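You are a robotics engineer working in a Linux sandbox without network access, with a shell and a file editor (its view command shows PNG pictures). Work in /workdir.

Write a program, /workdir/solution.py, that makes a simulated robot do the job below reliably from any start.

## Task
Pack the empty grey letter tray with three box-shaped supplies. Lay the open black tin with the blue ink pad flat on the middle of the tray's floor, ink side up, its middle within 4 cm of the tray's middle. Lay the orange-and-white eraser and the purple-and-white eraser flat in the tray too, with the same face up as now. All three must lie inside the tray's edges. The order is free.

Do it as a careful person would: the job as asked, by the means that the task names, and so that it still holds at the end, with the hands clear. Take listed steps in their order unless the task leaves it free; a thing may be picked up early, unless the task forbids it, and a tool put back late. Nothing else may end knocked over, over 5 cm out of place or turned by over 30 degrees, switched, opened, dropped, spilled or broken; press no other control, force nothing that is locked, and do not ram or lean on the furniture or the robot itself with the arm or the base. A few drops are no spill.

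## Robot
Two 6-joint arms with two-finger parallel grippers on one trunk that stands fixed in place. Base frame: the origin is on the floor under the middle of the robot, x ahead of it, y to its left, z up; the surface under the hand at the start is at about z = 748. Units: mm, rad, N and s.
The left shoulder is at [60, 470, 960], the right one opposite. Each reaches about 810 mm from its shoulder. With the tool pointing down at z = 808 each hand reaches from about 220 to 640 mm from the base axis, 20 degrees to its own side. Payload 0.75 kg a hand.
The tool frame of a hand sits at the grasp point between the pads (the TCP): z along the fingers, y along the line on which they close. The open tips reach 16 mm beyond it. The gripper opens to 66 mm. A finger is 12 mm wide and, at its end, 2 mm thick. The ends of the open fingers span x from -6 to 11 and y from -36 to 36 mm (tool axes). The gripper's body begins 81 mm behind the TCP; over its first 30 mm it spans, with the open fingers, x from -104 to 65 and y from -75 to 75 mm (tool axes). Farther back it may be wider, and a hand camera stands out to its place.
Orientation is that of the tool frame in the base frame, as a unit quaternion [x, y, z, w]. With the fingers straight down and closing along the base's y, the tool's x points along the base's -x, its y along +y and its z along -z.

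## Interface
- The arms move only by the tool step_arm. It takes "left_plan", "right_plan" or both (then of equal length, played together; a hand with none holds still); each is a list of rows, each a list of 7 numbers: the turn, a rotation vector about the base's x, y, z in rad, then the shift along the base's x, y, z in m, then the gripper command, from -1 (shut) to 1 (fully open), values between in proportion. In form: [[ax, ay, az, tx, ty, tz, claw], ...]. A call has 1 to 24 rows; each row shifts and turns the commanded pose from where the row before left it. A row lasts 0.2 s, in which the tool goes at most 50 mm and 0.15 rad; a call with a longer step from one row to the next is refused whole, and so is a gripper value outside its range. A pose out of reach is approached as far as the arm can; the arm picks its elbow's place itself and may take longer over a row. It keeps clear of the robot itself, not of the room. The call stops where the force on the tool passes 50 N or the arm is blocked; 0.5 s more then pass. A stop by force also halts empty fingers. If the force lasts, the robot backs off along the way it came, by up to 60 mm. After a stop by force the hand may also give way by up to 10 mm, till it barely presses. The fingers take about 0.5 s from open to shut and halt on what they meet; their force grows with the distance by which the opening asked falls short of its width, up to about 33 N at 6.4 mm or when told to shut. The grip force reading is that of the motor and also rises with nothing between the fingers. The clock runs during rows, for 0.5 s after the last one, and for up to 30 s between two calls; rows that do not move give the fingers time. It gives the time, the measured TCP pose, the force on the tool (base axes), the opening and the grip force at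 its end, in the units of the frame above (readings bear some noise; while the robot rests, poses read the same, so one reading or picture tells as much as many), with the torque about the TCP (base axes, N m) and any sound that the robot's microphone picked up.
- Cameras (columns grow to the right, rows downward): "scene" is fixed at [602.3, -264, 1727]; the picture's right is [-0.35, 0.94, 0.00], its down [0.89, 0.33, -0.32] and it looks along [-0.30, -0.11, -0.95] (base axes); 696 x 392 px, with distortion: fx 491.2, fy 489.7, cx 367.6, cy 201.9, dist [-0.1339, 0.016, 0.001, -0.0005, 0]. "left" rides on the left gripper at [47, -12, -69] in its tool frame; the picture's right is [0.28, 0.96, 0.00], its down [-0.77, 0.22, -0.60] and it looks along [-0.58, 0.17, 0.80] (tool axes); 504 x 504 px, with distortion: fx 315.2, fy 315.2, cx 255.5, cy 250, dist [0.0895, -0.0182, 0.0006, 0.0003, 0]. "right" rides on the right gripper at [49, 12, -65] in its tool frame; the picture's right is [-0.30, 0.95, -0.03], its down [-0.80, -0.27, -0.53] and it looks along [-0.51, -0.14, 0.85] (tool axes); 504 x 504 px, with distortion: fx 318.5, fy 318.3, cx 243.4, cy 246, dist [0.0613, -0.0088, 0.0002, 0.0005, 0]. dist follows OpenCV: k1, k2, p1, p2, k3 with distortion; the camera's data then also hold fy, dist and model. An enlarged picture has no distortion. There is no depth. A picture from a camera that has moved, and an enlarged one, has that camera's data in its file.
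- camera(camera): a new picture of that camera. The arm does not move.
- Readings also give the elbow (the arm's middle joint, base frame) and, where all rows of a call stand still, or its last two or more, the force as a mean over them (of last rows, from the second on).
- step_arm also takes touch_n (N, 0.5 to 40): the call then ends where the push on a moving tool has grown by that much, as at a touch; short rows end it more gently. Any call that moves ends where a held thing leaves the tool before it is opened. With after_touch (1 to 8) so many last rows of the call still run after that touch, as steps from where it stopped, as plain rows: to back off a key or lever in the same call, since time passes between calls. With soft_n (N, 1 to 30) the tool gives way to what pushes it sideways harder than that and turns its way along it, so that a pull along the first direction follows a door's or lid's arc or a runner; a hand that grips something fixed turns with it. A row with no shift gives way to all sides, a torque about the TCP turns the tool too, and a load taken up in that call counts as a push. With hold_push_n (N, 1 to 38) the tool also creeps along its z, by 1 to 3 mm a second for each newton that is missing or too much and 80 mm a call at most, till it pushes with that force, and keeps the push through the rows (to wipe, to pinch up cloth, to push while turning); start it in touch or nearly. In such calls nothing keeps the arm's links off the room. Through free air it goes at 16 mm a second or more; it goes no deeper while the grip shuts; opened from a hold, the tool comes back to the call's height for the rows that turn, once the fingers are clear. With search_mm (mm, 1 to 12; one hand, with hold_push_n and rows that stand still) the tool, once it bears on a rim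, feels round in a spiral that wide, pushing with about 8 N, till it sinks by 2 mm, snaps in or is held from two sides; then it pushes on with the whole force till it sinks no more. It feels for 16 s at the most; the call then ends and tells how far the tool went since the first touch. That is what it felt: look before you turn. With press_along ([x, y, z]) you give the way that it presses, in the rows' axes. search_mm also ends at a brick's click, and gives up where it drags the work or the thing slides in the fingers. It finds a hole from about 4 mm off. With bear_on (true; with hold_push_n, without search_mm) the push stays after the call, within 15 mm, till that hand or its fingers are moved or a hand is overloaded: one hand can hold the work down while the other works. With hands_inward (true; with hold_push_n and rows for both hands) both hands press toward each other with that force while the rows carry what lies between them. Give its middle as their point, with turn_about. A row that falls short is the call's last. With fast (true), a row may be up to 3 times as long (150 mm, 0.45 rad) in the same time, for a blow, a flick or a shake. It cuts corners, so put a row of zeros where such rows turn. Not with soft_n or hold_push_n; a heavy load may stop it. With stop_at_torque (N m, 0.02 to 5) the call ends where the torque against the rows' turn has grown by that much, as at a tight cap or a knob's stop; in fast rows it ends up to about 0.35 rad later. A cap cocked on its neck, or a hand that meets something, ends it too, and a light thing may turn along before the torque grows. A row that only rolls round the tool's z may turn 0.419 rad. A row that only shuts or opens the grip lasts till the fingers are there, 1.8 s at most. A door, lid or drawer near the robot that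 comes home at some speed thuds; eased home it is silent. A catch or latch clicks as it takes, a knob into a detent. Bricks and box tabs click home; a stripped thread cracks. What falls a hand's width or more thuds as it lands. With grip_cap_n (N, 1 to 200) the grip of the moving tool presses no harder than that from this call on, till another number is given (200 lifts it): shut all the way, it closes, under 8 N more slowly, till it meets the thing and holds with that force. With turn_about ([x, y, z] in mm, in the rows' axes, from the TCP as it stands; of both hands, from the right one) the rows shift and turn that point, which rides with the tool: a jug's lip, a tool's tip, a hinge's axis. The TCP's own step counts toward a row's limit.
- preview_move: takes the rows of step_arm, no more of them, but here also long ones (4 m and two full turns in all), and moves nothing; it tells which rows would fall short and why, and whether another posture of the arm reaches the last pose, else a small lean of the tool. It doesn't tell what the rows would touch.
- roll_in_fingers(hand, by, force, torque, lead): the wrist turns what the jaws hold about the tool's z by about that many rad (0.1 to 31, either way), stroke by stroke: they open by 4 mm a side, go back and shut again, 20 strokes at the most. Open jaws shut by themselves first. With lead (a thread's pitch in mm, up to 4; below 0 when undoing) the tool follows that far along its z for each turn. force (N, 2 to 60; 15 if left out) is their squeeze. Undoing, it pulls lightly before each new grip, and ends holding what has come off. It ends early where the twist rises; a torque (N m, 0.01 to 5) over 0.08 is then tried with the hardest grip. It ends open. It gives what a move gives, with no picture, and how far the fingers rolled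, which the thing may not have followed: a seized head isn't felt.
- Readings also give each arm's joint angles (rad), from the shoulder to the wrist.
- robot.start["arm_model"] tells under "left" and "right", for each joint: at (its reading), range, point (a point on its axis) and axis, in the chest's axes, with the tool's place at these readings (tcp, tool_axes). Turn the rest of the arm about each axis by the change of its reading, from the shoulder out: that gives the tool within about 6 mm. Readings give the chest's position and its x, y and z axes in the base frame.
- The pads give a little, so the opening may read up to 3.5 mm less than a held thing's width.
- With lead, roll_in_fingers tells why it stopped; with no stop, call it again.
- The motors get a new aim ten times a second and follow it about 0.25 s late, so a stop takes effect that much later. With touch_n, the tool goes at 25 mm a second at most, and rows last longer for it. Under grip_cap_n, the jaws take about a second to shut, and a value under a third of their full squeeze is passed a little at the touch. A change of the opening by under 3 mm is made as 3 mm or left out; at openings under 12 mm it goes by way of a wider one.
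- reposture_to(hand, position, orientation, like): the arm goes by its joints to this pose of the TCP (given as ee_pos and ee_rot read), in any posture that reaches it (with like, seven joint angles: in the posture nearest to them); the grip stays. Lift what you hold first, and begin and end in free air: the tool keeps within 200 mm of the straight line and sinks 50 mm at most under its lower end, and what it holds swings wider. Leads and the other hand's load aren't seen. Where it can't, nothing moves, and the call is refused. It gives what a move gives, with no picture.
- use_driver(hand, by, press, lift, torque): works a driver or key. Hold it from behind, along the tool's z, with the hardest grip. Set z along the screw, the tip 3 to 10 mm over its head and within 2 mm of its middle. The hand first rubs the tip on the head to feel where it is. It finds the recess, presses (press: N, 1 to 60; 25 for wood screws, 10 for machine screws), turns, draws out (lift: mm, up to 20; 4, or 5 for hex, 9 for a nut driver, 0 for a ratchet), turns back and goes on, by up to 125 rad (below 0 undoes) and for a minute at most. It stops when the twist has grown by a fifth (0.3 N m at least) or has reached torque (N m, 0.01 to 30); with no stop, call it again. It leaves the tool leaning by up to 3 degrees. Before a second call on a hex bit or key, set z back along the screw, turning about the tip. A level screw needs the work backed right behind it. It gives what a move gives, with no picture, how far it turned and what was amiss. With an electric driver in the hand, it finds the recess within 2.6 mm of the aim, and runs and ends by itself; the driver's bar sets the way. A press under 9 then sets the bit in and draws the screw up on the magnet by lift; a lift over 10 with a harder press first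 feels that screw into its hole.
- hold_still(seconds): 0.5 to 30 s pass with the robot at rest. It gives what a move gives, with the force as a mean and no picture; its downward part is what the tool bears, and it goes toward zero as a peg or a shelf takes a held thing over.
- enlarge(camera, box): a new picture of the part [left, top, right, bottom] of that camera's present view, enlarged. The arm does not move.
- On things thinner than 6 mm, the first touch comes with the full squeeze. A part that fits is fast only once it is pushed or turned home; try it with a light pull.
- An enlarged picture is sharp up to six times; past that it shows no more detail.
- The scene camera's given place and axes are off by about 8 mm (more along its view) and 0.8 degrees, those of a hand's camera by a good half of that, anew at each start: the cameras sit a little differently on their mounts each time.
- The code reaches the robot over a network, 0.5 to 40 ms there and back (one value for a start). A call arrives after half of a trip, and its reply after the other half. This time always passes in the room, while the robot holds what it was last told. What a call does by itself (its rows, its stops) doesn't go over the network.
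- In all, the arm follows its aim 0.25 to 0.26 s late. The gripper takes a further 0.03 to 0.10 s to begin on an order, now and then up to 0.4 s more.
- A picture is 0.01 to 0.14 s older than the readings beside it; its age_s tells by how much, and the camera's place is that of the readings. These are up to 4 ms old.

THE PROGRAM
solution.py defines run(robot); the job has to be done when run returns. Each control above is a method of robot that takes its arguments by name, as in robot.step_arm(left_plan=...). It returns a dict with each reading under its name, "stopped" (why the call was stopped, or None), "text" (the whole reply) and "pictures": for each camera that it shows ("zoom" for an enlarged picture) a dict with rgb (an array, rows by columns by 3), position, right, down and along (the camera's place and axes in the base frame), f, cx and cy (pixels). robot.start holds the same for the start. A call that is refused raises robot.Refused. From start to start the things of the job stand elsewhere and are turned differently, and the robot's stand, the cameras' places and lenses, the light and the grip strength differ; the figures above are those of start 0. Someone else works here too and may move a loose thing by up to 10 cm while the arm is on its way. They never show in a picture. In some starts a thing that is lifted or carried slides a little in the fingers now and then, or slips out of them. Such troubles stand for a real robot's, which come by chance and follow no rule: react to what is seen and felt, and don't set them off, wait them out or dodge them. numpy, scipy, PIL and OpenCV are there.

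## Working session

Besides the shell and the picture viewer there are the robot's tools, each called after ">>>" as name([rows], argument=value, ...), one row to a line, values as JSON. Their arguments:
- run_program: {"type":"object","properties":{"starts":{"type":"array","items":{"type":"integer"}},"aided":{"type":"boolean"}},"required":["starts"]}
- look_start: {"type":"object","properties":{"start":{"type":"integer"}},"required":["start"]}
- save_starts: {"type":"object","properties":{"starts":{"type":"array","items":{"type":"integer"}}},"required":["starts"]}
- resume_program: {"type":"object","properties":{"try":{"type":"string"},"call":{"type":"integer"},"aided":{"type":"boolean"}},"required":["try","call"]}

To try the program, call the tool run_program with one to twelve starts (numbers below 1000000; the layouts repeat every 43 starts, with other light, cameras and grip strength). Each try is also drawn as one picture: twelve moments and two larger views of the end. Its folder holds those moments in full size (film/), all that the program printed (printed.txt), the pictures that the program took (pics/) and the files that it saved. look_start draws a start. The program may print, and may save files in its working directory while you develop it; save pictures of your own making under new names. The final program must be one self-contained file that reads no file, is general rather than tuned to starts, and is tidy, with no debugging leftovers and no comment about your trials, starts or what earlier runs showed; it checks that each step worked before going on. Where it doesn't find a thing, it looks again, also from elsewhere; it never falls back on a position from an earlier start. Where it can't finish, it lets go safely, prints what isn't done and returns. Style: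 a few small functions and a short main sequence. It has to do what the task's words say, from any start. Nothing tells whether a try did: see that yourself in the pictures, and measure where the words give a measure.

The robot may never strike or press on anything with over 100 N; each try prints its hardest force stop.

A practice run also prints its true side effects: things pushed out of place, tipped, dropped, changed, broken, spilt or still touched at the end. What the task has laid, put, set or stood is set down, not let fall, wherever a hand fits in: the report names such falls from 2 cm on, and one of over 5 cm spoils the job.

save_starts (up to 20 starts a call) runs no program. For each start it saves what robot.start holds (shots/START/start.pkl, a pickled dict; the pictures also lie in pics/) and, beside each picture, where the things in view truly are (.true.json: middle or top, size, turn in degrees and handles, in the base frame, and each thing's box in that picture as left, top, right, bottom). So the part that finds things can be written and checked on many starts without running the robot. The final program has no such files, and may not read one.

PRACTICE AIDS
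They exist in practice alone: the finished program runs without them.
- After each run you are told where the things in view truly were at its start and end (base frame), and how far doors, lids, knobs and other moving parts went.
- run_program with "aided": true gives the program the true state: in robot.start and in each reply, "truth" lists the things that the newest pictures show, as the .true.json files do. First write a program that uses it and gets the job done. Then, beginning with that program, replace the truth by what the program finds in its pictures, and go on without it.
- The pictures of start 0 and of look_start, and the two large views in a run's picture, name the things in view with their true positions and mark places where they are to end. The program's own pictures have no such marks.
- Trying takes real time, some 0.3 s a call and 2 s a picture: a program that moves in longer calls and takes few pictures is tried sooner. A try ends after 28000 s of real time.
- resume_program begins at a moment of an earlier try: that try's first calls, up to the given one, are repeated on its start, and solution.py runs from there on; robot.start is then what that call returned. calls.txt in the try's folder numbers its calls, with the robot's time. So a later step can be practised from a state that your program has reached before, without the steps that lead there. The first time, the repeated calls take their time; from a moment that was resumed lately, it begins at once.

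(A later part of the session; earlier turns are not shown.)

>>> run_program(starts=[1,2,3,4,5,6,7,8,9,10,12,13], aided=true)

```text
start 1: the program ran to its end; ended at 194 s after 178 calls; force stops 0; side effects: none; picture: runs/015_start1/film.png
truly, at the start (base frame, mm): ink pad middle [412.0, -400.0, 758.0], turned -143.0 degrees; out tray top [366.0, -71.0, 754.0], turned 1.0 degrees; eraser middle [591.0, -344.0, 756.0], turned 174.0 degrees; eraser middle [490.0, 166.0, 756.0], turned -34.0 degrees; out tray middle [366.0, -71.0, 783.0], turned 1.0 degrees
truly, at the end (base frame, mm): ink pad middle [362.0, -77.0, 762.0], turned 145.0 degrees; out tray top [366.0, -71.0, 754.0], turned 1.0 degrees; eraser middle [411.0, 38.0, 760.0], turned -139.0 degrees; eraser middle [298.0, 40.0, 760.0], turned 150.0 degrees; keyboard middle [616.0, -730.0, 763.0], turned -109.0 degrees
truly, parts that move: window monitor plus button slides from 0 (shut) to 2 (open) mm: -0 at the start, -0 to -0 on the way, -0 at the end; window monitor input button slides from 0 (shut) to 2 (open) mm: -0 at the start, -0 to -0 on the way, -0 at the end; window monitor minus button slides from 0 (shut) to 2 (open) mm: -0 at the start, -0 to -0 on the way, -0 at the end; window monitor power button slides from 0 (shut) to 2 (open) mm: -0 at the start, -0 to -0 on the way, -0 at the end
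[13] it is not where it was expected
[177] all three lie in the tray
END off 7 [(29, 0, 4), (28, 0, 4), (22, 0, 4)] (wall gap, tilt, height)

start 2: the program ran to its end; ended at 193 s after 185 calls; force stops 0; side effects: none; picture: runs/015_start2/film.png
truly, at the start (base frame, mm): ink pad middle [324.0, -343.0, 765.0], turned -180.0 degrees; out tray top [451.0, -18.0, 761.0], turned -102.0 degrees; eraser middle [394.0, -210.0, 763.0], turned -143.0 degrees; eraser middle [384.0, 263.0, 763.0], turned -152.0 degrees; out tray middle [451.0, -18.0, 789.0], turned -102.0 degrees
truly, at the end (base frame, mm): ink pad middle [454.0, -17.0, 769.0], turned 170.0 degrees; out tray top [452.0, -17.0, 761.0], turned -102.0 degrees; eraser middle [338.0, -35.0, 767.0], turned -102.0 degrees; eraser middle [361.0, 68.0, 767.0], turned -103.0 degrees; computer mouse middle [490.0, -938.0, 776.0], turned -84.0 degrees
[12] it is not where it was expected
[21] it is not where it was expected
[184] all three lie in the tray
END off 2 [(45, 0, 4), (46, 0, 4), (24, 0, 4)] (wall gap, tilt, height)

start 3: the program ran to its end; ended at 318 s after 274 calls; force stops 0; side effects: none; picture: runs/015_start3/film.png
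truly, at the start (base frame, mm): ink pad middle [342.0, -355.0, 766.0], turned 74.0 degrees; out tray top [526.0, -56.0, 762.0], turned 91.0 degrees; eraser middle [366.0, 160.0, 764.0], turned 24.0 degrees; eraser middle [661.0, -286.0, 764.0], turned 96.0 degrees; out tray middle [526.0, -56.0, 791.0], turned 91.0 degrees
truly, at the end (base frame, mm): ink pad middle [517.0, -65.0, 770.0], turned -175.0 degrees; out tray top [527.0, -57.0, 762.0], turned 91.0 degrees; eraser middle [414.0, 5.0, 768.0], turned 88.0 degrees; eraser middle [724.0, -284.0, 764.0], turned 88.0 degrees; computer mouse middle [445.0, -980.0, 777.0], turned -91.0 degrees
truly, parts that move: window monitor screen turns from 0 (shut) to 15 (open) degrees: 9 at the start, 9 to 9 on the way, 9 at the end
[57] it is not where it was expected
[140] it is not in the fingers
[171] it is not in the fingers
[206] it is not in the fingers
[215] it is not under the hand
[249] it is not in the fingers
[258] it is not under the hand
[267] it is not under the hand
[273] not done: purple eraser
END off 13 [(37, 0, 4), (25, 0, 4), (-147, 0, 0)] (wall gap, tilt, height)

start 4: the program ran to its end; ended at 215 s after 216 calls; force stops 0; side effects: none; picture: runs/015_start4/film.png
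truly, at the start (base frame, mm): ink pad middle [413.0, -150.0, 758.0], turned 21.0 degrees; out tray top [445.0, 141.0, 754.0], turned -84.0 degrees; eraser middle [395.0, 314.0, 755.0], turned 173.0 degrees; eraser middle [531.0, -48.0, 755.0], turned -116.0 degrees; out tray middle [445.0, 141.0, 782.0], turned -84.0 degrees
truly, at the end (base frame, mm): ink pad middle [447.0, 148.0, 762.0], turned 82.0 degrees; out tray top [445.0, 141.0, 754.0], turned -84.0 degrees; eraser middle [330.0, 200.0, 759.0], turned 97.0 degrees; eraser middle [324.0, 92.0, 759.0], turned -88.0 degrees; computer mouse middle [616.0, -783.0, 769.0], turned -79.0 degrees; report page middle [637.0, 767.0, 750.0], its own corners [[483.0, 863.0, 750.0], [495.0, 654.0, 751.0], [791.0, 671.0, 750.0], [779.0, 880.0, 751.0]], 100% lying open; report page middle [640.0, 769.0, 751.0], its own corners [[488.0, 868.0, 751.0], [495.0, 658.0, 751.0], [792.0, 669.0, 750.0], [785.0, 879.0, 751.0]], 100% lying open; report page middle [643.0, 766.0, 751.0], its own corners [[491.0, 865.0, 751.0], [499.0, 655.0, 751.0], [796.0, 667.0, 751.0], [787.0, 877.0, 751.0]], 100% lying open
[28] stopped in row 6 (left hand): the held thing left the tool
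[105] it is not under the hand
[215] all three lie in the tray
END off 7 [(42, 0, 4), (18, 0, 4), (26, 0, 4)] (wall gap, tilt, height)

start 5: the program ran to its end; ended at 154 s after 161 calls; force stops 0; side effects: none; picture: runs/015_start5/film.png
truly, at the start (base frame, mm): ink pad middle [288.0, -352.0, 759.0], turned 87.0 degrees; eraser middle [593.0, -279.0, 757.0], turned 171.0 degrees; eraser middle [304.0, 193.0, 757.0], turned -12.0 degrees; out tray middle [502.0, -29.0, 784.0], turned 179.0 degrees
truly, at the end (base frame, mm): ink pad middle [497.0, -28.0, 763.0], turned -152.0 degrees; out tray top [502.0, -29.0, 755.0], turned 179.0 degrees; eraser middle [557.0, -142.0, 761.0], turned 177.0 degrees; eraser middle [448.0, 79.0, 761.0], turned 0.0 degrees; keyboard middle [573.0, -753.0, 764.0], turned -108.0 degrees; computer mouse middle [379.0, -950.0, 770.0], turned -90.0 degrees
truly, parts that move: window monitor minus button slides from 0 (shut) to 2 (open) mm: -0 at the start, -0 to -0 on the way, -0 at the end; window monitor plus button slides from 0 (shut) to 2 (open) mm: -0 at the start, -0 to -0 on the way, -0 at the end; window monitor input button slides from 0 (shut) to 2 (open) mm: -0 at the start, -0 to -0 on the way, -0 at the end; window monitor power button slides from 0 (shut) to 2 (open) mm: -0 at the start, -0 to -0 on the way, -0 at the end; window monitor screen turns from 0 (shut) to 15 (open) degrees: 9 at the start, 9 to 9 on the way, 9 at the end
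[160] all three lie in the tray
END off 5 [(32, 0, 4), (32, 0, 4), (33, 0, 4)] (wall gap, tilt, height)

start 6: the program ran to its end; ended at 171 s after 162 calls; force stops 0; side effects: none; picture: runs/015_start6/film.png
truly, at the start (base frame, mm): ink pad middle [356.0, -290.0, 757.0], turned -131.0 degrees; out tray top [389.0, 38.0, 753.0], turned -103.0 degrees; eraser middle [430.0, 212.0, 755.0], turned 96.0 degrees; eraser middle [651.0, -229.0, 755.0], turned 91.0 degrees; out tray middle [389.0, 38.0, 781.0], turned -103.0 degrees
truly, at the end (base frame, mm): ink pad middle [381.0, 32.0, 761.0], turned 167.0 degrees; out tray top [389.0, 37.0, 753.0], turned -103.0 degrees; eraser middle [498.0, 45.0, 759.0], turned 168.0 degrees; eraser middle [285.0, 54.0, 759.0], turned 80.0 degrees; computer mouse middle [432.0, -929.0, 768.0], turned -91.0 degrees; keyboard middle [615.0, -777.0, 762.0], turned -42.0 degrees
truly, parts that move: window monitor screen turns from 0 (shut) to 15 (open) degrees: 9 at the start, 9 to 9 on the way, 9 at the end
[161] all three lie in the tray
END off 10 [(40, 0, 4), (29, 0, 4), (47, 0, 4)] (wall gap, tilt, height)

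start 7: the program ran to its end; ended at 189 s after 176 calls; force stops 0; side effects: none; picture: runs/015_start7/film.png
truly, at the start (base frame, mm): ink pad middle [476.0, -407.0, 767.0], turned -94.0 degrees; out tray top [468.0, -74.0, 763.0], turned -85.0 degrees; eraser middle [595.0, -276.0, 765.0], turned 40.0 degrees; eraser middle [342.0, 116.0, 765.0], turned 157.0 degrees; out tray middle [468.0, -74.0, 791.0], turned -85.0 degrees
truly, at the end (base frame, mm): ink pad middle [480.0, -77.0, 771.0], turned 9.0 degrees; out tray top [469.0, -74.0, 763.0], turned -85.0 degrees; eraser middle [384.0, -104.0, 769.0], turned 97.0 degrees; eraser middle [354.0, -24.0, 769.0], turned -87.0 degrees
[114] it is not where it was expected
[175] all three lie in the tray
END off 11 [(40, 0, 4), (66, 0, 4), (29, 0, 4)] (wall gap, tilt, height)

start 8: the program ran to its end; ended at 238 s after 232 calls; force stops 0; side effects: eraser tipped; picture: runs/015_start8/film.png
truly, at the start (base frame, mm): ink pad middle [256.0, -263.0, 749.0], turned 105.0 degrees; out tray top [420.0, 65.0, 745.0], turned -94.0 degrees; eraser middle [523.0, -102.0, 747.0], turned -11.0 degrees; eraser middle [262.0, 320.0, 747.0], turned -123.0 degrees; out tray middle [420.0, 65.0, 774.0], turned -94.0 degrees
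truly, at the end (base frame, mm): ink pad middle [421.0, 60.0, 753.0], turned -95.0 degrees; out tray top [420.0, 65.0, 745.0], turned -94.0 degrees; eraser middle [521.0, 103.0, 751.0], turned 142.0 degrees; eraser middle [314.0, 137.0, 751.0], turned -92.0 degrees; computer mouse middle [497.0, -874.0, 760.0], turned -85.0 degrees; report page middle [634.0, 738.0, 742.0], its own corners [[491.0, 850.0, 742.0], [481.0, 640.0, 742.0], [777.0, 626.0, 742.0], [788.0, 835.0, 743.0]], 100% lying open; report page middle [636.0, 741.0, 742.0], its own corners [[492.0, 853.0, 742.0], [483.0, 643.0, 742.0], [779.0, 630.0, 742.0], [789.0, 840.0, 742.0]], 100% lying open; report page middle [638.0, 739.0, 742.0], its own corners [[497.0, 855.0, 742.0], [482.0, 645.0, 743.0], [778.0, 624.0, 742.0], [793.0, 834.0, 743.0]], 100% lying open; report page middle [641.0, 736.0, 743.0], its own corners [[499.0, 851.0, 743.0], [486.0, 641.0, 743.0], [782.0, 622.0, 742.0], [796.0, 831.0, 743.0]], 100% lying open
truly, parts that move: window monitor minus button slides from 0 (shut) to 2 (open) mm: -0 at the start, -0 to -0 on the way, -0 at the end
[28] it is not where it was expected
[120] stopped in row 11 (right hand): the held thing left the tool
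[231] all three lie in the tray
END off 5 [(59, 0, 4), (35, 180, 4), (24, 0, 4)] (wall gap, tilt, height)

start 9: the program ran to its end; ended at 228 s after 198 calls; force stops 0; side effects: none; picture: runs/015_start9/film.png
truly, at the start (base frame, mm): ink pad middle [438.0, -248.0, 754.0], turned -54.0 degrees; out tray top [521.0, 50.0, 750.0], turned -102.0 degrees; eraser middle [389.0, 270.0, 752.0], turned 95.0 degrees; eraser middle [612.0, -151.0, 752.0], turned 66.0 degrees; out tray middle [521.0, 50.0, 779.0], turned -102.0 degrees
truly, at the end (base frame, mm): ink pad middle [438.0, -248.0, 754.0], turned -54.0 degrees; out tray top [521.0, 50.0, 750.0], turned -102.0 degrees; eraser middle [431.0, 102.0, 756.0], turned 99.0 degrees; eraser middle [489.0, 50.0, 756.0], turned 60.0 degrees; computer mouse middle [586.0, -796.0, 765.0], turned -129.0 degrees
[12] it is not where it was expected
[26] it is not under the hand
[40] it is not under the hand
[54] it is not under the hand
[68] it is not under the hand
[82] it is not under the hand
[96] it is not under the hand
[197] not done: ink pad
END off 309 [(-279, 0, -1), (45, 0, 3), (80, 0, 3)] (wall gap, tilt, height)

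start 10: the program ran to its end; ended at 173 s after 171 calls; force stops 0; side effects: none; picture: runs/015_start10/film.png
truly, at the start (base frame, mm): ink pad middle [302.0, -330.0, 765.0], turned 24.0 degrees; out tray top [425.0, 54.0, 761.0], turned -88.0 degrees; eraser middle [395.0, -222.0, 763.0], turned -95.0 degrees; eraser middle [233.0, 311.0, 763.0], turned -111.0 degrees; out tray middle [425.0, 54.0, 789.0], turned -88.0 degrees
truly, at the end (base frame, mm): ink pad middle [420.0, 56.0, 769.0], turned -177.0 degrees; out tray top [425.0, 54.0, 761.0], turned -88.0 degrees; eraser middle [317.0, -11.0, 767.0], turned -87.0 degrees; eraser middle [316.0, 86.0, 767.0], turned -91.0 degrees; computer mouse middle [475.0, -912.0, 776.0], turned -94.0 degrees
[170] all three lie in the tray
END off 5 [(45, 0, 4), (28, 0, 4), (45, 0, 4)] (wall gap, tilt, height)

start 12: the program ran to its end; ended at 244 s after 231 calls; force stops 0; side effects: none; picture: runs/015_start12/film.png
truly, at the start (base frame, mm): ink pad middle [602.0, -191.0, 757.0], turned -88.0 degrees; out tray top [424.0, 92.0, 753.0], turned -99.0 degrees; eraser middle [550.0, -88.0, 755.0], turned 180.0 degrees; eraser middle [420.0, 258.0, 755.0], turned 172.0 degrees; out tray middle [424.0, 92.0, 782.0], turned -99.0 degrees; computer mouse middle [640.0, -829.0, 768.0], turned -80.0 degrees
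truly, at the end (base frame, mm): ink pad middle [588.0, -201.0, 757.0], turned -87.0 degrees; out tray top [424.0, 92.0, 753.0], turned -99.0 degrees; eraser middle [344.0, 86.0, 759.0], turned -131.0 degrees; eraser middle [430.0, 136.0, 759.0], turned 171.0 degrees
truly, parts that move: window monitor minus button slides from 0 (shut) to 2 (open) mm: -0 at the start, -0 to -0 on the way, -0 at the end
[39] it is not where it was expected
[74] it is not where it was expected
[83] it is not under the hand
[92] it is not under the hand
[101] it is not under the hand
[110] it is not under the hand
[119] it is not under the hand
[128] it is not where it was expected
[230] not done: ink pad
END off 336 [(-221, 0, 0), (61, 0, 4), (65, 0, 4)] (wall gap, tilt, height)

start 13: the program ran to its end; ended at 192 s after 188 calls; force stops 0; side effects: none; picture: runs/015_start13/film.png
truly, at the start (base frame, mm): ink pad middle [580.0, -470.0, 768.0], turned 61.0 degrees; out tray top [435.0, -81.0, 764.0], turned 94.0 degrees; eraser middle [548.0, -284.0, 765.0], turned -165.0 degrees; eraser middle [531.0, 127.0, 765.0], turned 126.0 degrees; out tray middle [435.0, -81.0, 792.0], turned 94.0 degrees
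truly, at the end (base frame, mm): ink pad middle [421.0, -76.0, 772.0], turned -59.0 degrees; out tray top [431.0, -72.0, 764.0], turned 93.0 degrees; eraser middle [532.0, -130.0, 769.0], turned -179.0 degrees; eraser middle [349.0, 12.0, 769.0], turned -160.0 degrees
[12] it is not where it was expected
[26] it is not where it was expected
[187] all three lie in the tray
END off 15 [(31, 0, 4), (40, 0, 4), (1, 0, 4)] (wall gap, tilt, height)
```

```bash
cd /workdir && ls && cat build.sh && cat parts/a_vision.py
```

```text
build.sh
bx.sh
col.py
dims.py
ed.py
exp_head.py
exps
fitfinger.py
handshape.py
lst.py
mont.py
parts
parts_v1
pics
plat.py
reach.py
rect.py
runs
shots
solution.py
start0
tf.py
tl.py
tm.py
tp.py
tt.py
tv.py
#!/bin/bash
cd /workdir
cat parts/a_vision.py parts/b_arm.py parts/c_plan.py parts/d_job.py > solution.py
[ "$1" = dev ] && cat parts/z_dev.py >> solution.py
[ "$1" = truth ] && sed 's/USE_TRUTH = False/USE_TRUTH = True/' parts/z_dev.py >> solution.py
true
"""Pack the letter tray: the ink-pad tin on its middle, the two erasers beside it.

Lengths are in mm and angles in rad, in the base frame. A "place" is (x, y, z, yaw) of the middle
of a thing's underside; a "pose" is (x, y, z, yaw, pitch, roll) of the point between the fingertips.
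"""
from dataclasses import dataclass
from itertools import product

import cv2
import numpy as np
from scipy.spatial.transform import Rotation

DESK_GUESS = 749.0
WORK_AREA = np.array([[130, -850], [860, 560]])
TRAY_HALF, FLOOR_HALF = np.array([127.5, 172.5]), np.array([120.0, 165.0])
TRAY_HEIGHT, FLOOR_HEIGHT = 65.0, 4.0
UP = np.array([0, 0, 1.0, 0, 0, 0])


@dataclass(frozen=True)
class Thing:
    name: str
    half: tuple         # half sizes along its own x and y
    height: float
    colour: tuple       # lowest hue, highest hue and least saturation of its coloured patch
    patch: tuple        # middle (x, y) and area of that patch
    edges: tuple        # each an anticlockwise path, its foot and top, and the tint that lies inside it


def eraser(name, colour, tint):
    return Thing(name, (31, 11), 12, colour, (-10, 0, 880), (
        (((10, 11), (-30, 11)), 0, 12, tint), (((-30, 11), (-30, -11)), 12, 12, tint),
        (((-30, -11), (10, -11)), 0, 12, tint), (((10, -11), (10, 11)), 12, 12, tint),
        (((10, -11), (31, -11), (31, 11), (10, 11)), 12, 12, LIGHT)))


LIGHT, DARK, BLUE = (1.5, 1.5, 1.5), (-1.2, -1.2, -1.2), (-2.5, 0, 2.5)     # weights of log red, green and blue
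TIN = Thing("ink pad", (55, 72), 16.5, (205, 238, 0.42), (0, -37, 6100), (
    (((50, -6.5), (-50, -6.5), (-50, -67.5), (50, -67.5), (50, -6.5)), 13.5, 13.5, BLUE),
    (((55, 4), (55, 72), (-55, 72), (-55, 4)), 0, 8.5, DARK),
    (((-55, -2), (-55, -72), (55, -72), (55, -2)), 0, 16, DARK)))
THINGS = (TIN, eraser("orange eraser", (6, 38, 0.40), (3, -0.5, -2.5)),
          eraser("purple eraser", (243, 295, 0.22), (1, -4.5, 3.5)))


# ---------------------------------------------------------------- plane geometry

def turned(xy, angle):
    xy = np.asarray(xy, float)
    c, s = np.cos(angle), np.sin(angle)
    return np.stack([c * xy[..., 0] - s * xy[..., 1], s * xy[..., 0] + c * xy[..., 1]], -1)


def to_base(place, xy):
    return place[..., :2] + turned(xy, place[..., 3])


def corners(half):
    return np.array([[1, 1], [-1, 1], [-1, -1], [1, -1]]) * half


def outside(place, half, points):
    """Signed distance of points from a rectangle: negative inside."""
    over = np.abs(turned(points[..., :2] - place[..., :2], -place[..., 3])) - half
    return np.linalg.norm(np.maximum(over, 0), axis=-1) + np.minimum(over.max(-1), 0)


def apart(a, b):
    return np.linalg.norm(a[..., :2] - b[..., :2], axis=-1)


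def wrapped(angle):
    return (angle + np.pi) % (2 * np.pi) - np.pi


def at_height(xy, z):
    return np.concatenate([xy, np.broadcast_to(z, xy.shape[:-1])[..., None]], -1)


# ---------------------------------------------------------------- vision

def project(pic, points):
    offset = points - pic["position"]
    depth = np.maximum(offset @ pic["along"], 1.0)
    x, y = offset @ pic["right"] / depth, offset @ pic["down"] / depth
    k1, k2 = pic.get("dist", (0, 0))[:2]
    r2 = np.minimum(x * x + y * y, 1.5)
    gain = 1 + k1 * r2 + k2 * r2 * r2
    return np.stack([pic["cx"] + pic["f"] * x * gain, pic["cy"] + pic.get("fy", pic["f"]) * y * gain], -1)


def onto_plane(pic, pixels, z):
    matrix = np.array([[pic["f"], 0, pic["cx"]], [0, pic.get("fy", pic["f"]), pic["cy"]], [0, 0, 1]])
    flat = cv2.undistortPoints(pixels[:, None].astype(float), matrix, np.array(pic.get("dist", np.zeros(5))))
    rays = flat[:, 0] @ np.array([pic["right"], pic["down"]]) + pic["along"]
    lengths = (z - pic["position"][2]) / np.minimum(rays[:, 2:], -0.05)
    return pic["position"][:2] + rays[:, :2] * lengths


def unturned(pic, turn, origin):
    """The same picture, with the camera's data given in a turned frame with that origin."""
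    axes = {name: turn.apply(pic[name], inverse=True) for name in ("right", "down", "along")}
    return {**pic, **axes, "position": turn.apply(pic["position"] - origin, inverse=True)}


def log_image(pic):
    """The logarithm of the colours, whose differences don't depend on the light."""
    return cv2.GaussianBlur(np.log(pic["rgb"].astype(np.float32) + 20), (0, 0), 0.8)


def sample(image, pic, points):
    """An image's values at a grid of points; not a number where they are out of the picture."""
    pixels = project(pic, points).astype(np.float32)
    return cv2.remap(image, pixels, None, cv2.INTER_LINEAR, borderValue=(np.nan,) * 4)


def colour_blobs(pic, thing):
    smooth = cv2.GaussianBlur(pic["rgb"].astype(np.float32) / 255, (0, 0), 1.0)
    light = smooth.min(-1)
    cast = np.median(smooth[light >= np.percentile(light, 75)], axis=0) / [1, 0.99, 0.96]
    hue, saturation, value = cv2.split(cv2.cvtColor((smooth * cast.mean() / cast).astype(np.float32), cv2.COLOR_RGB2HSV))
    low, high, least = thing.colour
    mask = (hue > low) & (hue < high) & (saturation > least) & (saturation * value > 0.035)
    mask = cv2.morphologyEx(mask.astype(np.uint8), cv2.MORPH_CLOSE, np.ones((5, 5)))
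    mask = cv2.morphologyEx(mask, cv2.MORPH_OPEN, np.ones((3, 3)))
    return [c[:, 0] for c in cv2.findContours(mask, cv2.RETR_EXTERNAL, cv2.CHAIN_APPROX_NONE)[0] if len(c) > 14]


def edge_points(thing):
    """Rows of a point on the thing's edges (x, y), the way outward (x, y), the foot, the top and the tint."""
    rows = []
    for path, foot, top, tint in thing.edges:
        for a, b in zip(np.array(path), np.array(path[1:])):
            length = np.linalg.norm(b - a)
            for point in np.linspace(a, b, int(7 * length / max(thing.half)) + 2)[1:-1]:
                rows.append([*point, *turned((b - a) / length, -np.pi / 2), foot, top, *tint])
    return np.array(rows)


def edge_contrast(image, pic, rows, places, width):
    """For each place and edge point, how well (up to 1) the tint differs across the edge."""
    places = places[:, None]
    xy, outward = to_base(places, rows[:, :2]), turned(rows[:, 2:4], places[..., 3])
    aside = ((pic["position"][:2] - xy) * outward).sum(-1)
    z = places[..., 2] + np.where(aside > 0, rows[:, 4], rows[:, 5])
    across = at_height(outward * (pic["position"][2] - z)[..., None], -aside)
    across *= width / np.linalg.norm(across, axis=-1, keepdims=True)
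    inner, outer = (sample(image, pic, at_height(xy, z) + way * across) for way in (-1, 1))
    return np.tanh(((inner - outer) * rows[:, 6:]).sum(-1))


def match(pic, thing, guesses, doubt):
    """The place within doubt (x, y, z, yaw) of a guess where the thing's edges fit best, and how well (up to 1)."""
    image, rows = log_image(pic), edge_points(thing)
    image[pic.get("hidden", False)] = np.nan
    ranges = np.linalg.norm(at_height(to_base(guesses[0], rows[:, :2]), guesses[0][2]) - pic["position"], axis=1)
    weights = ranges ** -2 / (ranges ** -2).sum()
    unit = np.array([1, 1, 1.5, 1 / max(thing.half)]) * (np.array(doubt) > 0)
    places, counts = np.array(guesses), np.rint(doubt / np.maximum(6 * unit, 1e-9))
    for step in (6, 3, 3, 1.5, 1.5, 0.7):
        moves = np.array(list(product(*(np.arange(-count, count + 1) for count in counts)))) * unit * step
        places = np.unique((places[:, None] + moves).reshape(-1, 4).round(3), axis=0)
        contrast = edge_contrast(image, pic, rows, places, max(0.8 * step, 2.0, 2.5 * ranges.mean() / pic["f"]))
        order = np.argsort(((places[:, 2] - guesses[0][2]) / 60) ** 2 - np.nan_to_num(contrast) @ weights)
        places, counts = places[order[:20]], np.sign(unit)
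    best = contrast[order[0]]
    return places[0], np.nan_to_num(best) @ weights / max(np.isfinite(best) @ weights, 0.3)


def find_thing(pic, thing, z):
    """The place of a thing that lies at height z, or None, and how well it fits."""
    found = [(None, 0.0)]
    for blob in sorted(colour_blobs(pic, thing), key=len)[::-1]:
        outline = cv2.convexHull(onto_plane(pic, blob, z + thing.height).astype(np.float32))
        middle = np.array(cv2.minAreaRect(outline)[0])
        if 0.25 < cv2.contourArea(outline) / thing.patch[2] < 2.8 and np.all((WORK_AREA[0] < middle) & (middle < WORK_AREA[1])):
            guesses = [np.r_[middle - turned(thing.patch[:2], yaw), z, yaw] for yaw in np.radians(range(-180, 180, 10))]
            found.append(match(pic, thing, guesses, (12, 12, 0, 0.01)))
    return max(found, key=lambda entry: entry[1])


def find_tray(pic, desk):
    """The tray's place and how well it fits (0 to 1), from the straight edges of its rim and foot."""
    cell, margin = 2.5, 88
    grid = np.stack(np.mgrid[-20:940:cell, -760:620:cell], -1)
    rows, columns = np.array(grid.shape[:2]) - 2 * margin
    planes = [sample(log_image(pic), pic, at_height(grid, desk + height)) for height in (TRAY_HEIGHT, FLOOR_HEIGHT)]
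    slopes = [np.stack(np.gradient(cv2.GaussianBlur(plane, (0, 0), 0.8), axis=(0, 1)), -1) for plane in planes]
    tensors = [np.einsum("rcki,rckj->rcij", s, s).reshape(*grid.shape[:2], 4) for s in slopes]
    tensors = [np.nan_to_num(t / (t[..., :1] + t[..., 3:] + 0.03 ** 2)) for t in tensors]

    def sides(tensor, half, yaw):
        normal = turned([0, 1], yaw)
        across = tensor @ (2 * np.outer(normal, normal) - np.eye(2)).ravel().astype(np.float32)
        edges = np.maximum(across, 0), np.maximum(-across, 0)
        ends = turned(corners(half), yaw) / cell + margin
        return [sum(edges[k % 2][r:r + rows, c:c + columns]
                    for r, c in np.rint(np.linspace(ends[k], ends[(k + 1) % 4], 18)[1:-1]).astype(int)) / 16
                for k in range(4)]

    best = (None, 0.0)
    for yaw in np.radians(np.arange(0, 180, 1.5)):
        rim, foot = sides(tensors[0], TRAY_HALF - 1, yaw), sides(tensors[1], FLOOR_HALF + 3, yaw)
        for front in (0, 2):
            each = [foot[k] if k == front else 0.6 * np.maximum(rim[k], foot[k]) + 0.2 * (rim[k] + foot[k])
                    for k in range(4)]
            score = (sum(each) + np.minimum.reduce(each)) / 5
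            r, c = np.unravel_index(score.argmax(), score.shape)
            if score[r, c] > best[1]:
                best = (np.array([*grid[r + margin, c + margin], desk, yaw]), score[r, c])
    return best
```

```bash
cd /workdir && cat parts/b_arm.py parts/c_plan.py
```

```text
# ---------------------------------------------------------------- the arms

UPPER_ARM, FOREARM, HAND_LENGTH = 306.0, 300.0, 216.0
TIP = np.array([4.0, 0, 16])        # the point between the fingertips, in the tool frame
FULLY_OPEN = 66.0
STAND = (np.zeros(4), np.array([178.0, 660.0]), 835.0)      # place, half sizes and top of the robot's own plate


class Retry(Exception):
    """A step did not work; look again and start afresh."""


def tool_turn(pose):
    return Rotation.from_euler("ZXY", np.stack([pose[..., 3], pose[..., 5], np.pi - pose[..., 4]], -1))


def tool_axis(pose):
    return tool_turn(pose).apply([0, 0, 1])


def finger_points(opening, side, backs):
    """Points on a tapered finger's edges, in tool axes from between the fingertips."""
    return np.array([[x * min(5 + 0.39 * back, 31), side * (opening / 2 + y * min(3 + 0.38 * back, 28)), -back]
                     for back in backs for x in (-1, 1) for y in (0, 1)])


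def hand_points(poses, opening):
    """Points on the hand's outside, for each pose: fingers, then rail and cameras."""
    fingers = [finger_points(opening, side, (0, 16, 32, 48, 62, 76))[1::2] for side in (-1, 1)]
    body = [[x, side * y, -back] for side in (-1, 1)
            for x, y, back in ((35, 77, 97), (-35, 77, 97), (62, 24, 76), (-104, 28, 97), (-125, 28, 135))]
    local = np.vstack(fingers + [body])
    return poses[:, None, :3] + local @ tool_turn(poses).as_matrix().transpose(0, 2, 1)


def mount_error(pic, opening):
    """How far a hand's camera sits from its given place, by where it shows the dark fingertips,
    and their contrast. All in tool axes."""
    edges, outwards = [], []
    for side in (-1, 1):
        tip = np.array([[x * wide, side * (opening / 2 + y * thick), -back]
                        for back, wide, thick in ((0, 4.7, 1.4), (18, 8.3, 9.7)) for x in (-1, 1) for y in (0, 1)])
        hull = tip[cv2.convexHull(project(pic, tip).astype(np.float32), returnPoints=False)[:, 0]]
        for a, b in zip(hull, np.roll(hull, -1, 0)):
            if max(a[2], b[2]) == 0:
                normal = np.cross(b - a, a - pic["position"])
                edges += [*np.linspace(a, b, int(np.linalg.norm(b - a) / 2) + 1)]
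                outwards += [normal / np.linalg.norm(normal)] * (len(edges) - len(outwards))
    image, error = log_image(pic), np.zeros(3)
    for step in (1.2, 0.3):
        errors = error + step * np.array(list(product(range(-10, 11), repeat=3)))
        inner, outer = (sample(image, pic, edges + way * (step + 0.2) * np.array(outwards) - errors[:, None])
                        for way in (-1, 1))
        contrast = np.clip(np.nan_to_num(outer - inner).mean(-1), -0.1, 0.4).mean(1)
        error = errors[contrast.argmax()]
    return error, contrast.max()


class Arm:
    def __init__(self, robot, side):
        self.robot, self.side, self.reply = robot, side, robot.start
        self.shoulder = np.add(robot.start["arm_model"][side]["point"][1], robot.start["chest position"])
        self.opening = FULLY_OPEN
        self.aim = self.pose()
        self.mount = (np.zeros(3), 0.22)    # the best mount_error so far

    def reading(self, name):
        return np.array(self.reply[f"{self.side}_{name}"], float)

    def bearing(self, points):
        return np.arctan2(points[..., 1] - self.shoulder[1], points[..., 0] - self.shoulder[0])

    def unwound(self, poses):
        """The same poses, with the yaw counted the way that the wrist can turn."""
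        bearing = self.to_polar(poses)[..., 0]
        return np.concatenate([poses[..., :3], (bearing + wrapped(poses[..., 3] - bearing))[..., None], poses[..., 4:]], -1)

    def pose(self):
        turn = Rotation.from_quat(self.reading("ee_rot"))
        yaw, roll, flip = turn.as_euler("ZXY")
        return self.unwound(np.r_[self.reading("ee_pos") + turn.apply(TIP), yaw, wrapped(np.pi - flip), roll])

    def to_polar(self, poses):
        """Poses with the wrist's bearing and distance from the shoulder in place of x and y."""
        wrist = poses[..., :3] - HAND_LENGTH * tool_axis(poses)
        return np.concatenate([np.stack([self.bearing(wrist), apart(wrist, self.shoulder)], -1), poses[..., 2:]], -1)

    def from_polar(self, polar):
        wrist = self.shoulder[:2] + turned([1, 0], polar[..., 0]) * polar[..., 1:2]
        return np.concatenate([wrist + HAND_LENGTH * tool_axis(polar)[..., :2], polar[..., 2:]], -1)

    def strain(self, poses):
        """How awkward each pose is for the joints; infinite where it can't be held safely."""
        wrist = poses[:, :3] - HAND_LENGTH * tool_axis(poses) - self.shoulder
        radius, reach = np.hypot(wrist[:, 0], wrist[:, 1]), np.linalg.norm(wrist, axis=1)
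        dip = np.arccos(np.clip((reach ** 2 + FOREARM ** 2 - UPPER_ARM ** 2) / (2 * reach * FOREARM), -1, 1))
        forearm = Rotation.from_euler("ZY", np.c_[np.arctan2(wrist[:, 1], wrist[:, 0]), dip - np.arctan2(wrist[:, 2], radius)])
        m = (forearm.inv() * tool_turn(poses)).as_matrix()
        twist, bend, spin = np.arctan2(m[:, 1, 2], -m[:, 2, 2]), np.arccos(m[:, 0, 2]), np.arctan2(m[:, 0, 1], -m[:, 0, 0])
        safe = (reach < 586) & (radius > 165) & (bend > 0.28) & (bend < 2.0) & (abs(twist) < 1.2) & (abs(spin) < 2.75)
        cost = ((np.maximum(reach - 545, 0) / 20) ** 2 + (np.maximum(0.55 - bend, 0) / 0.2) ** 2
                + 0.5 * twist ** 2 + 0.03 * spin ** 4)
        return np.where(safe, cost, np.inf)

    def send(self, rows):
        grip = 2 * self.opening / FULLY_OPEN - 1
        for first in range(0, len(rows), 24):
            plan = [[*map(float, row), float(grip)] for row in rows[first:first + 24]]
            self.reply = self.robot.step_arm(**{f"{self.side}_plan": plan})
            if self.reply["stopped"] or "out of reach" in self.reply["text"]:
                self.aim = self.pose()
                raise Retry(self.reply["stopped"] or "a pose was out of reach")

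    def move(self, goal, pace=1.0):
        """Go to a pose, easing in and out; the wrist swings round the shoulder."""
        ends = self.to_polar(np.array([self.aim, goal]))
        for count in range(1, 200):
            share = np.linspace(0, 1, count + 1)[:, None]
            path = self.from_polar(ends[0] + share * share * (3 - 2 * share) * (ends[1] - ends[0]))
            turns = (tool_turn(path[1:]) * tool_turn(path[:-1]).inv()).as_rotvec()
            shifts = np.diff(path[:, :3] - tool_turn(path).apply(TIP), axis=0)
            if max(np.linalg.norm(shifts, axis=1).max() / 46, np.linalg.norm(turns, axis=1).max() / 0.145) <= pace:
                break
        self.send(np.c_[turns, shifts / 1000])
        self.aim = np.array(goal, float)

    def grip(self, opening):
        self.opening = opening
        self.send(np.zeros((1, 6)))

    def rise_to(self, z, pace=0.6):
        """Rise till the readings show that height: going up, the joints trail far behind."""
        for _ in range(3):
            short = z - self.pose()[2]
            if short < 5:
                break
            self.move(self.aim + UP * short, pace)

    def touch_down(self, goal, slack):
        """Lower over the goal till the hand bears lightly on something, within slack of its height."""
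        self.move(np.r_[self.aim[:2], goal[2] + slack, self.aim[3:]], 0.4)
        lags, pushes = [], []
        while self.pose()[2] > goal[2] - slack - 8:
            lags.append(self.pose()[2] - self.aim[2])
            pushes.append(self.reading("ft_force")[2])
            stall, push = lags[-1] - min(lags[-4:]), pushes[-1] - min(pushes[-4:])
            if stall > 4 or (stall > 1.5 and push > 9) or pushes[-1] > 28:
                return self.pose()[2] - goal[2]
            drift = np.clip(0.4 * (goal[:2] - self.pose()[:2]), -1.5, 1.5) * (stall < 1.5)
            self.move(self.aim + np.r_[drift, -2.5, 0, 0, 0])
        raise Retry("nothing was felt under the hand")

    def ease_off(self, till=lambda: False):
        """Take the pressure off what the hand bears on, a little at a time."""
        resting = self.pose()[2]
        for _ in range(10):
            if till() or self.pose()[2] > resting + 1.2:
                break
            self.move(self.aim + UP * 3)

    def swing(self, goal):
        """With the hand high and the arm drawn in, turn to a bearing and attitude (a polar pose)."""
        for polar in (self.to_polar(self.aim), goal):
            tucked = self.from_polar(np.r_[polar[0], 270, DESK_GUESS + 210, polar[3], 0, 0])
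            if not np.allclose(tucked, self.aim, atol=0.02):
                self.move(tucked)

    def park(self):
        aside = 0.6 * np.sign(self.shoulder[1])
        self.swing(np.array([aside, 0, 0, aside, 0, 0]))
        if np.linalg.norm((self.pose() - self.aim)[:3]) > 9:      # a stopped move leaves the aim uncertain
            self.aim = self.pose()

    def look(self):
        """A picture from the hand's camera, with its place corrected and the fingers marked as hiding it."""
        pic = self.robot.camera(camera=self.side)["pictures"][self.side]
        pose, opening = self.pose(), self.reading("gripper_width")
        in_tool = unturned(pic, tool_turn(pose), pose[:3])
        self.mount = max(self.mount, mount_error(in_tool, opening), key=lambda mount: mount[1])
        mask = np.zeros(pic["rgb"].shape[:2], np.uint8)
        for side in (-1, 1):
            pixels = project(in_tool, finger_points(opening, side, (0, 30, 60)) - self.mount[0])
            foot = [[pixels[-2:, 0].mean(), len(mask)], [(1 + side) * pic["cx"], len(mask)]]
            cv2.fillConvexPoly(mask, cv2.convexHull(np.vstack([pixels, foot]).astype(np.int32)), 1)
        return {**pic, "position": pic["position"] + tool_turn(pose).apply(self.mount[0]),
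                "hidden": cv2.dilate(mask, np.ones((13, 13))) > 0}


# ---------------------------------------------------------------- what is known of the desk

HOVER = 108.0       # fingertip height over the desk at which a held thing clears the tray's rim
RELEASE = 38.0      # opening at which a thing is let go
TOO_COSTLY = 90.0   # a plan of this cost leaves too little room


class World:
    def __init__(self, robot):
        self.robot = robot
        self.arms = [Arm(robot, "left"), Arm(robot, "right")]
        self.desk, self.desk_felt = DESK_GUESS, False
        self.offset = np.zeros(2)           # what the scene camera's positions are off by
        self.tray = None
        self.places = dict.fromkeys(THINGS)
        self.sighting = None                # thing, its place by the scene camera, its place by a hand's
        self.set_down = set()
        self.failed = []                    # grasp poses that did not work

    def scene(self, around=None, radius=130):
        """A scene picture, or an enlarged one round a place."""
        if around is None:
            pic = self.robot.camera(camera="scene")["pictures"]["scene"]
        else:
            pic = self.robot.start["pictures"]["scene"]
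            point, size = around[:3] - [*self.offset, 0], np.array(pic["rgb"].shape[1::-1])
            half = size * min(pic["f"] * radius / ((point - pic["position"]) @ pic["along"]) / size[1], 0.5)
            middle = np.clip(project(pic, point), half, size - half)
            box = [int(v) for v in (*(middle - half), *(middle + half))]
            pic = self.robot.enlarge(camera="scene", box=box)["pictures"]["zoom"]
        return {**pic, "position": pic["position"] + [*self.offset, 0]}

    def shift(self, by):
        self.offset += by
        for place in (self.tray, *self.places.values()):
            if place is not None:
                place[:2] += by

    def level(self, desk):
        """The first thing that is taken from the desk tells its height."""
        if not self.desk_felt:
            self.desk, self.desk_felt, self.tray[2] = desk, True, desk

    def survey(self):
        """Move the arms aside and find the tray and the things with the scene camera."""
        for arm in self.arms:
            arm.park()
        pic = self.scene()
        tray, fit = find_tray(pic, self.desk)
        if fit < 0.4:
            raise Retry("the tray was not found")
        self.tray = tray
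        for thing in THINGS:
            place, fit = find_thing(pic, thing, self.desk)
            if place is not None:
                z = self.desk + FLOOR_HEIGHT * (outside(tray, TRAY_HALF, place) < 0)
                place, fit = find_thing(self.scene(place), thing, z)
            self.places[thing] = place if fit > 0.4 else None
        self.reconcile()

    def reconcile(self):
        """A thing that a hand saw elsewhere, though it has not moved, shows the scene camera's error."""
        if self.sighting:
            thing, by_scene, by_hand = self.sighting
            now, self.sighting = self.places[thing], None
            if now is not None and apart(now, by_scene) < 8:
                self.shift(to_base(by_hand, thing.patch[:2]) - to_base(now, thing.patch[:2]))

    def is_packed(self, thing):
        place = self.places[thing]
        if place is None or thing not in self.set_down:
            return False
        inside = outside(self.tray, FLOOR_HALF, to_base(place, corners(thing.half))).max() < 0
        return inside and (thing is not TIN or apart(place, self.tray) < 27)

    def crowding(self, points, thing, in_tray):
        """Cost of each set of points for coming near the tray's walls, the stand or another thing."""
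        blocks = [(*STAND, 1), (self.tray, FLOOR_HALF if in_tray else TRAY_HALF, self.desk + TRAY_HEIGHT, -1 if in_tray else 1)]
        blocks += [(place, other.half, place[2] + other.height, 1)
                   for other, place in self.places.items() if other is not thing and place is not None]
        cost = 0
        for place, half, top, sign in blocks:
            beside, above = sign * outside(place, half, points), points[..., 2] - top
            gap = np.hypot(np.maximum(beside, 0), np.maximum(above, 0)) + np.minimum(np.maximum(beside, above), 0)
            cost = cost + (np.maximum(24 - gap.min(1), 0) / 7) ** 2
        return cost

    def exposure(self, points):
        """Cost of each set of points for reaching out beyond the things, where furniture may stand."""
        known = [*to_base(self.tray, corners(TRAY_HALF)), *(arm.shoulder[:2] for arm in self.arms),
                 *(place[:2] for place in self.places.values() if place is not None)]
        ways = turned([1, 0], np.radians(np.arange(-75, 76, 15))).T
        beyond = ((points[..., :2] @ ways).max(1) - (known @ ways).max(0)).max(1)
        return (np.maximum(beyond - 75, 0) / 20) ** 2


# ---------------------------------------------------------------- planning

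@dataclass
class Plan:
    arm: Arm
    grasp: np.ndarray       # the fingertips' pose in the thing's own frame
    opening: float
    target: np.ndarray      # the thing's place in the tray's frame


def grasp_choices(thing):
    """Rows of a grasp (a pose in the thing's frame), the fingers' opening and a cost."""
    pitches = np.radians([-24, -16, -8, 0, 8, 16, 22, 28, 34, 40])
    rows = []
    if thing is TIN:        # wider than the gripper opens: pinch the rim of its lid, best near the hinge
        rims = [(x, y, np.pi / 2, (y - 28) / 8) for x in (-54, 54) for y in (28, 40, 52)] + [(0, 71, 0, 25)]
        for (x, y, yaw, cost), flip, pitch in product(rims, (0, np.pi), pitches):
            rows.append([x, y, 3, yaw + flip, pitch, 0, 40, cost + (pitch / 0.3) ** 2])
    else:
        for along, flip, skew, pitch, roll, opening in product(
                (-16, -4), (0, np.pi), (-0.44, -0.22, 0, 0.22, 0.44), pitches, np.arange(-3, 4) * 0.11, (38, 52)):
            cost = (along / 14) ** 2 + (skew / 0.15) ** 2 + (pitch / 0.3) ** 2 + (roll / 0.1) ** 2 + (52 - opening) / 8
            rows.append([along, 0, opening / 2 * abs(np.sin(roll)), flip + skew, pitch, roll, opening, cost])
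    rows = np.array(rows)
    rows[:, 2] += 5 * abs(np.sin(rows[:, 4]))
    return rows


def placed(place, local):
    """Poses or places given in the frame of a place, in the base frame."""
    xy = to_base(place, local[..., :2])
    rest = np.broadcast_to(local[..., 4:], xy.shape[:-1] + local[..., 4:].shape[-1:])
    return np.concatenate([xy, place[..., 2:4] + local[..., 2:4], rest], -1)


def as_held(grasp):
    """A lifted thing squares up with the pads, so that the grasp's roll is gone."""
    return np.r_[grasp[:2], grasp[2] - 12 * abs(np.sin(grasp[5])), grasp[3:5], 0]


def pose_cost(world, arm, thing, poses, opening, in_tray):
    high = poses + UP * (world.desk + HOVER + 20 - poses[:, 2:3])
    cost = np.maximum(arm.strain(poses), arm.strain(high))
    able = np.isfinite(cost)
    if able.any():
        points = hand_points(poses[able], opening)
        body_height = points[:, -10:, 2].min(1) - world.desk
        cost[able] += world.crowding(points, thing, in_tray) + world.exposure(points) + (np.maximum(30 - body_height, 0) / 5) ** 2
    return cost


def target_choices(world, thing):
    """Free places for a thing, in the tray's frame, and their costs."""
    spans = (np.arange(-60, 61, 10), np.arange(-100, 101, 10)) if thing is TIN else (np.arange(-90, 91, 15), np.arange(-135, 136, 15))
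    targets = np.array(list(product(*spans, [FLOOR_HEIGHT], np.radians(np.arange(0, 360, 15)))))
    rim = np.array(list(product((-1, 0, 1), repeat=2))) * np.add(thing.half, 8)
    outline = to_base(placed(world.tray, targets)[:, None], rim)
    cost = world.crowding(at_height(outline, world.desk - 100), thing, True)
    if thing is TIN:
        off_middle = np.hypot(targets[:, 0], targets[:, 1])
        cost += np.minimum((off_middle / 8) ** 2, 20 + off_middle / 10)
    spots = to_base(world.tray, corners(FLOOR_HALF - 58))
    for other, place in world.places.items():       # leave each waiting eraser the corner nearest to its arm
        if other not in (thing, TIN) and place is not None and not world.is_packed(other):
            shoulder = min((arm.shoulder for arm in world.arms), key=lambda point: apart(point, place))
            room = outside(placed(world.tray, targets), thing.half, spots[apart(spots, shoulder).argmin()])
            cost += np.minimum((np.maximum(55 - room, 0) / 14) ** 2, 8)
    keep = cost < cost.min() + (40 if thing is TIN else 10)
    return targets[keep], cost[keep]


def best_target(world, thing, arm, grasp, start, targets, costs):
    """The best target for a thing that is held so, and its cost."""
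    poses = arm.unwound(placed(placed(world.tray, targets), as_held(grasp)))
    costs = costs + pose_cost(world, arm, thing, poses, RELEASE, True)
    costs += 0.4 * abs(poses[:, 3] - start[3]) + apart(poses, start) / 150
    return targets[costs.argmin()], costs.min()


def make_plan(world, thing):
    """The arm, grasp and target that together leave the most room to spare."""
    place, choices = world.places[thing], grasp_choices(thing)
    in_tray = outside(world.tray, TRAY_HALF, place) < 0
    picks = []
    for arm, opening in product(world.arms, np.unique(choices[:, 6])):
        rows = choices[choices[:, 6] == opening]
        poses = arm.unwound(placed(place, rows[:, :6]))
        costs = rows[:, 7] + pose_cost(world, arm, thing, poses, opening, in_tray)
        for bad in world.failed:
            costs += 3 * np.exp(-(apart(poses, bad) / 25) ** 2 - (wrapped(poses[:, 3:] - bad[3:]) ** 2).sum(1) / 0.05)
        picks += [(cost, arm, row, pose) for cost, row, pose in zip(costs, rows, poses)]
    targets, target_costs = target_choices(world, thing)
    best, least = None, TOO_COSTLY
    for cost, arm, row, pose in sorted(picks, key=lambda pick: pick[0])[:100]:
        hopeful = cost + target_costs < least
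        if not hopeful.any():
            break
        target, total = best_target(world, thing, arm, row[:6], pose, targets[hopeful], cost + target_costs[hopeful])
        if total < least:
            best, least = Plan(arm, row[:6], row[6], target), total
    if best is None:
        raise Retry("no safe grasp is within reach")
    return best
```

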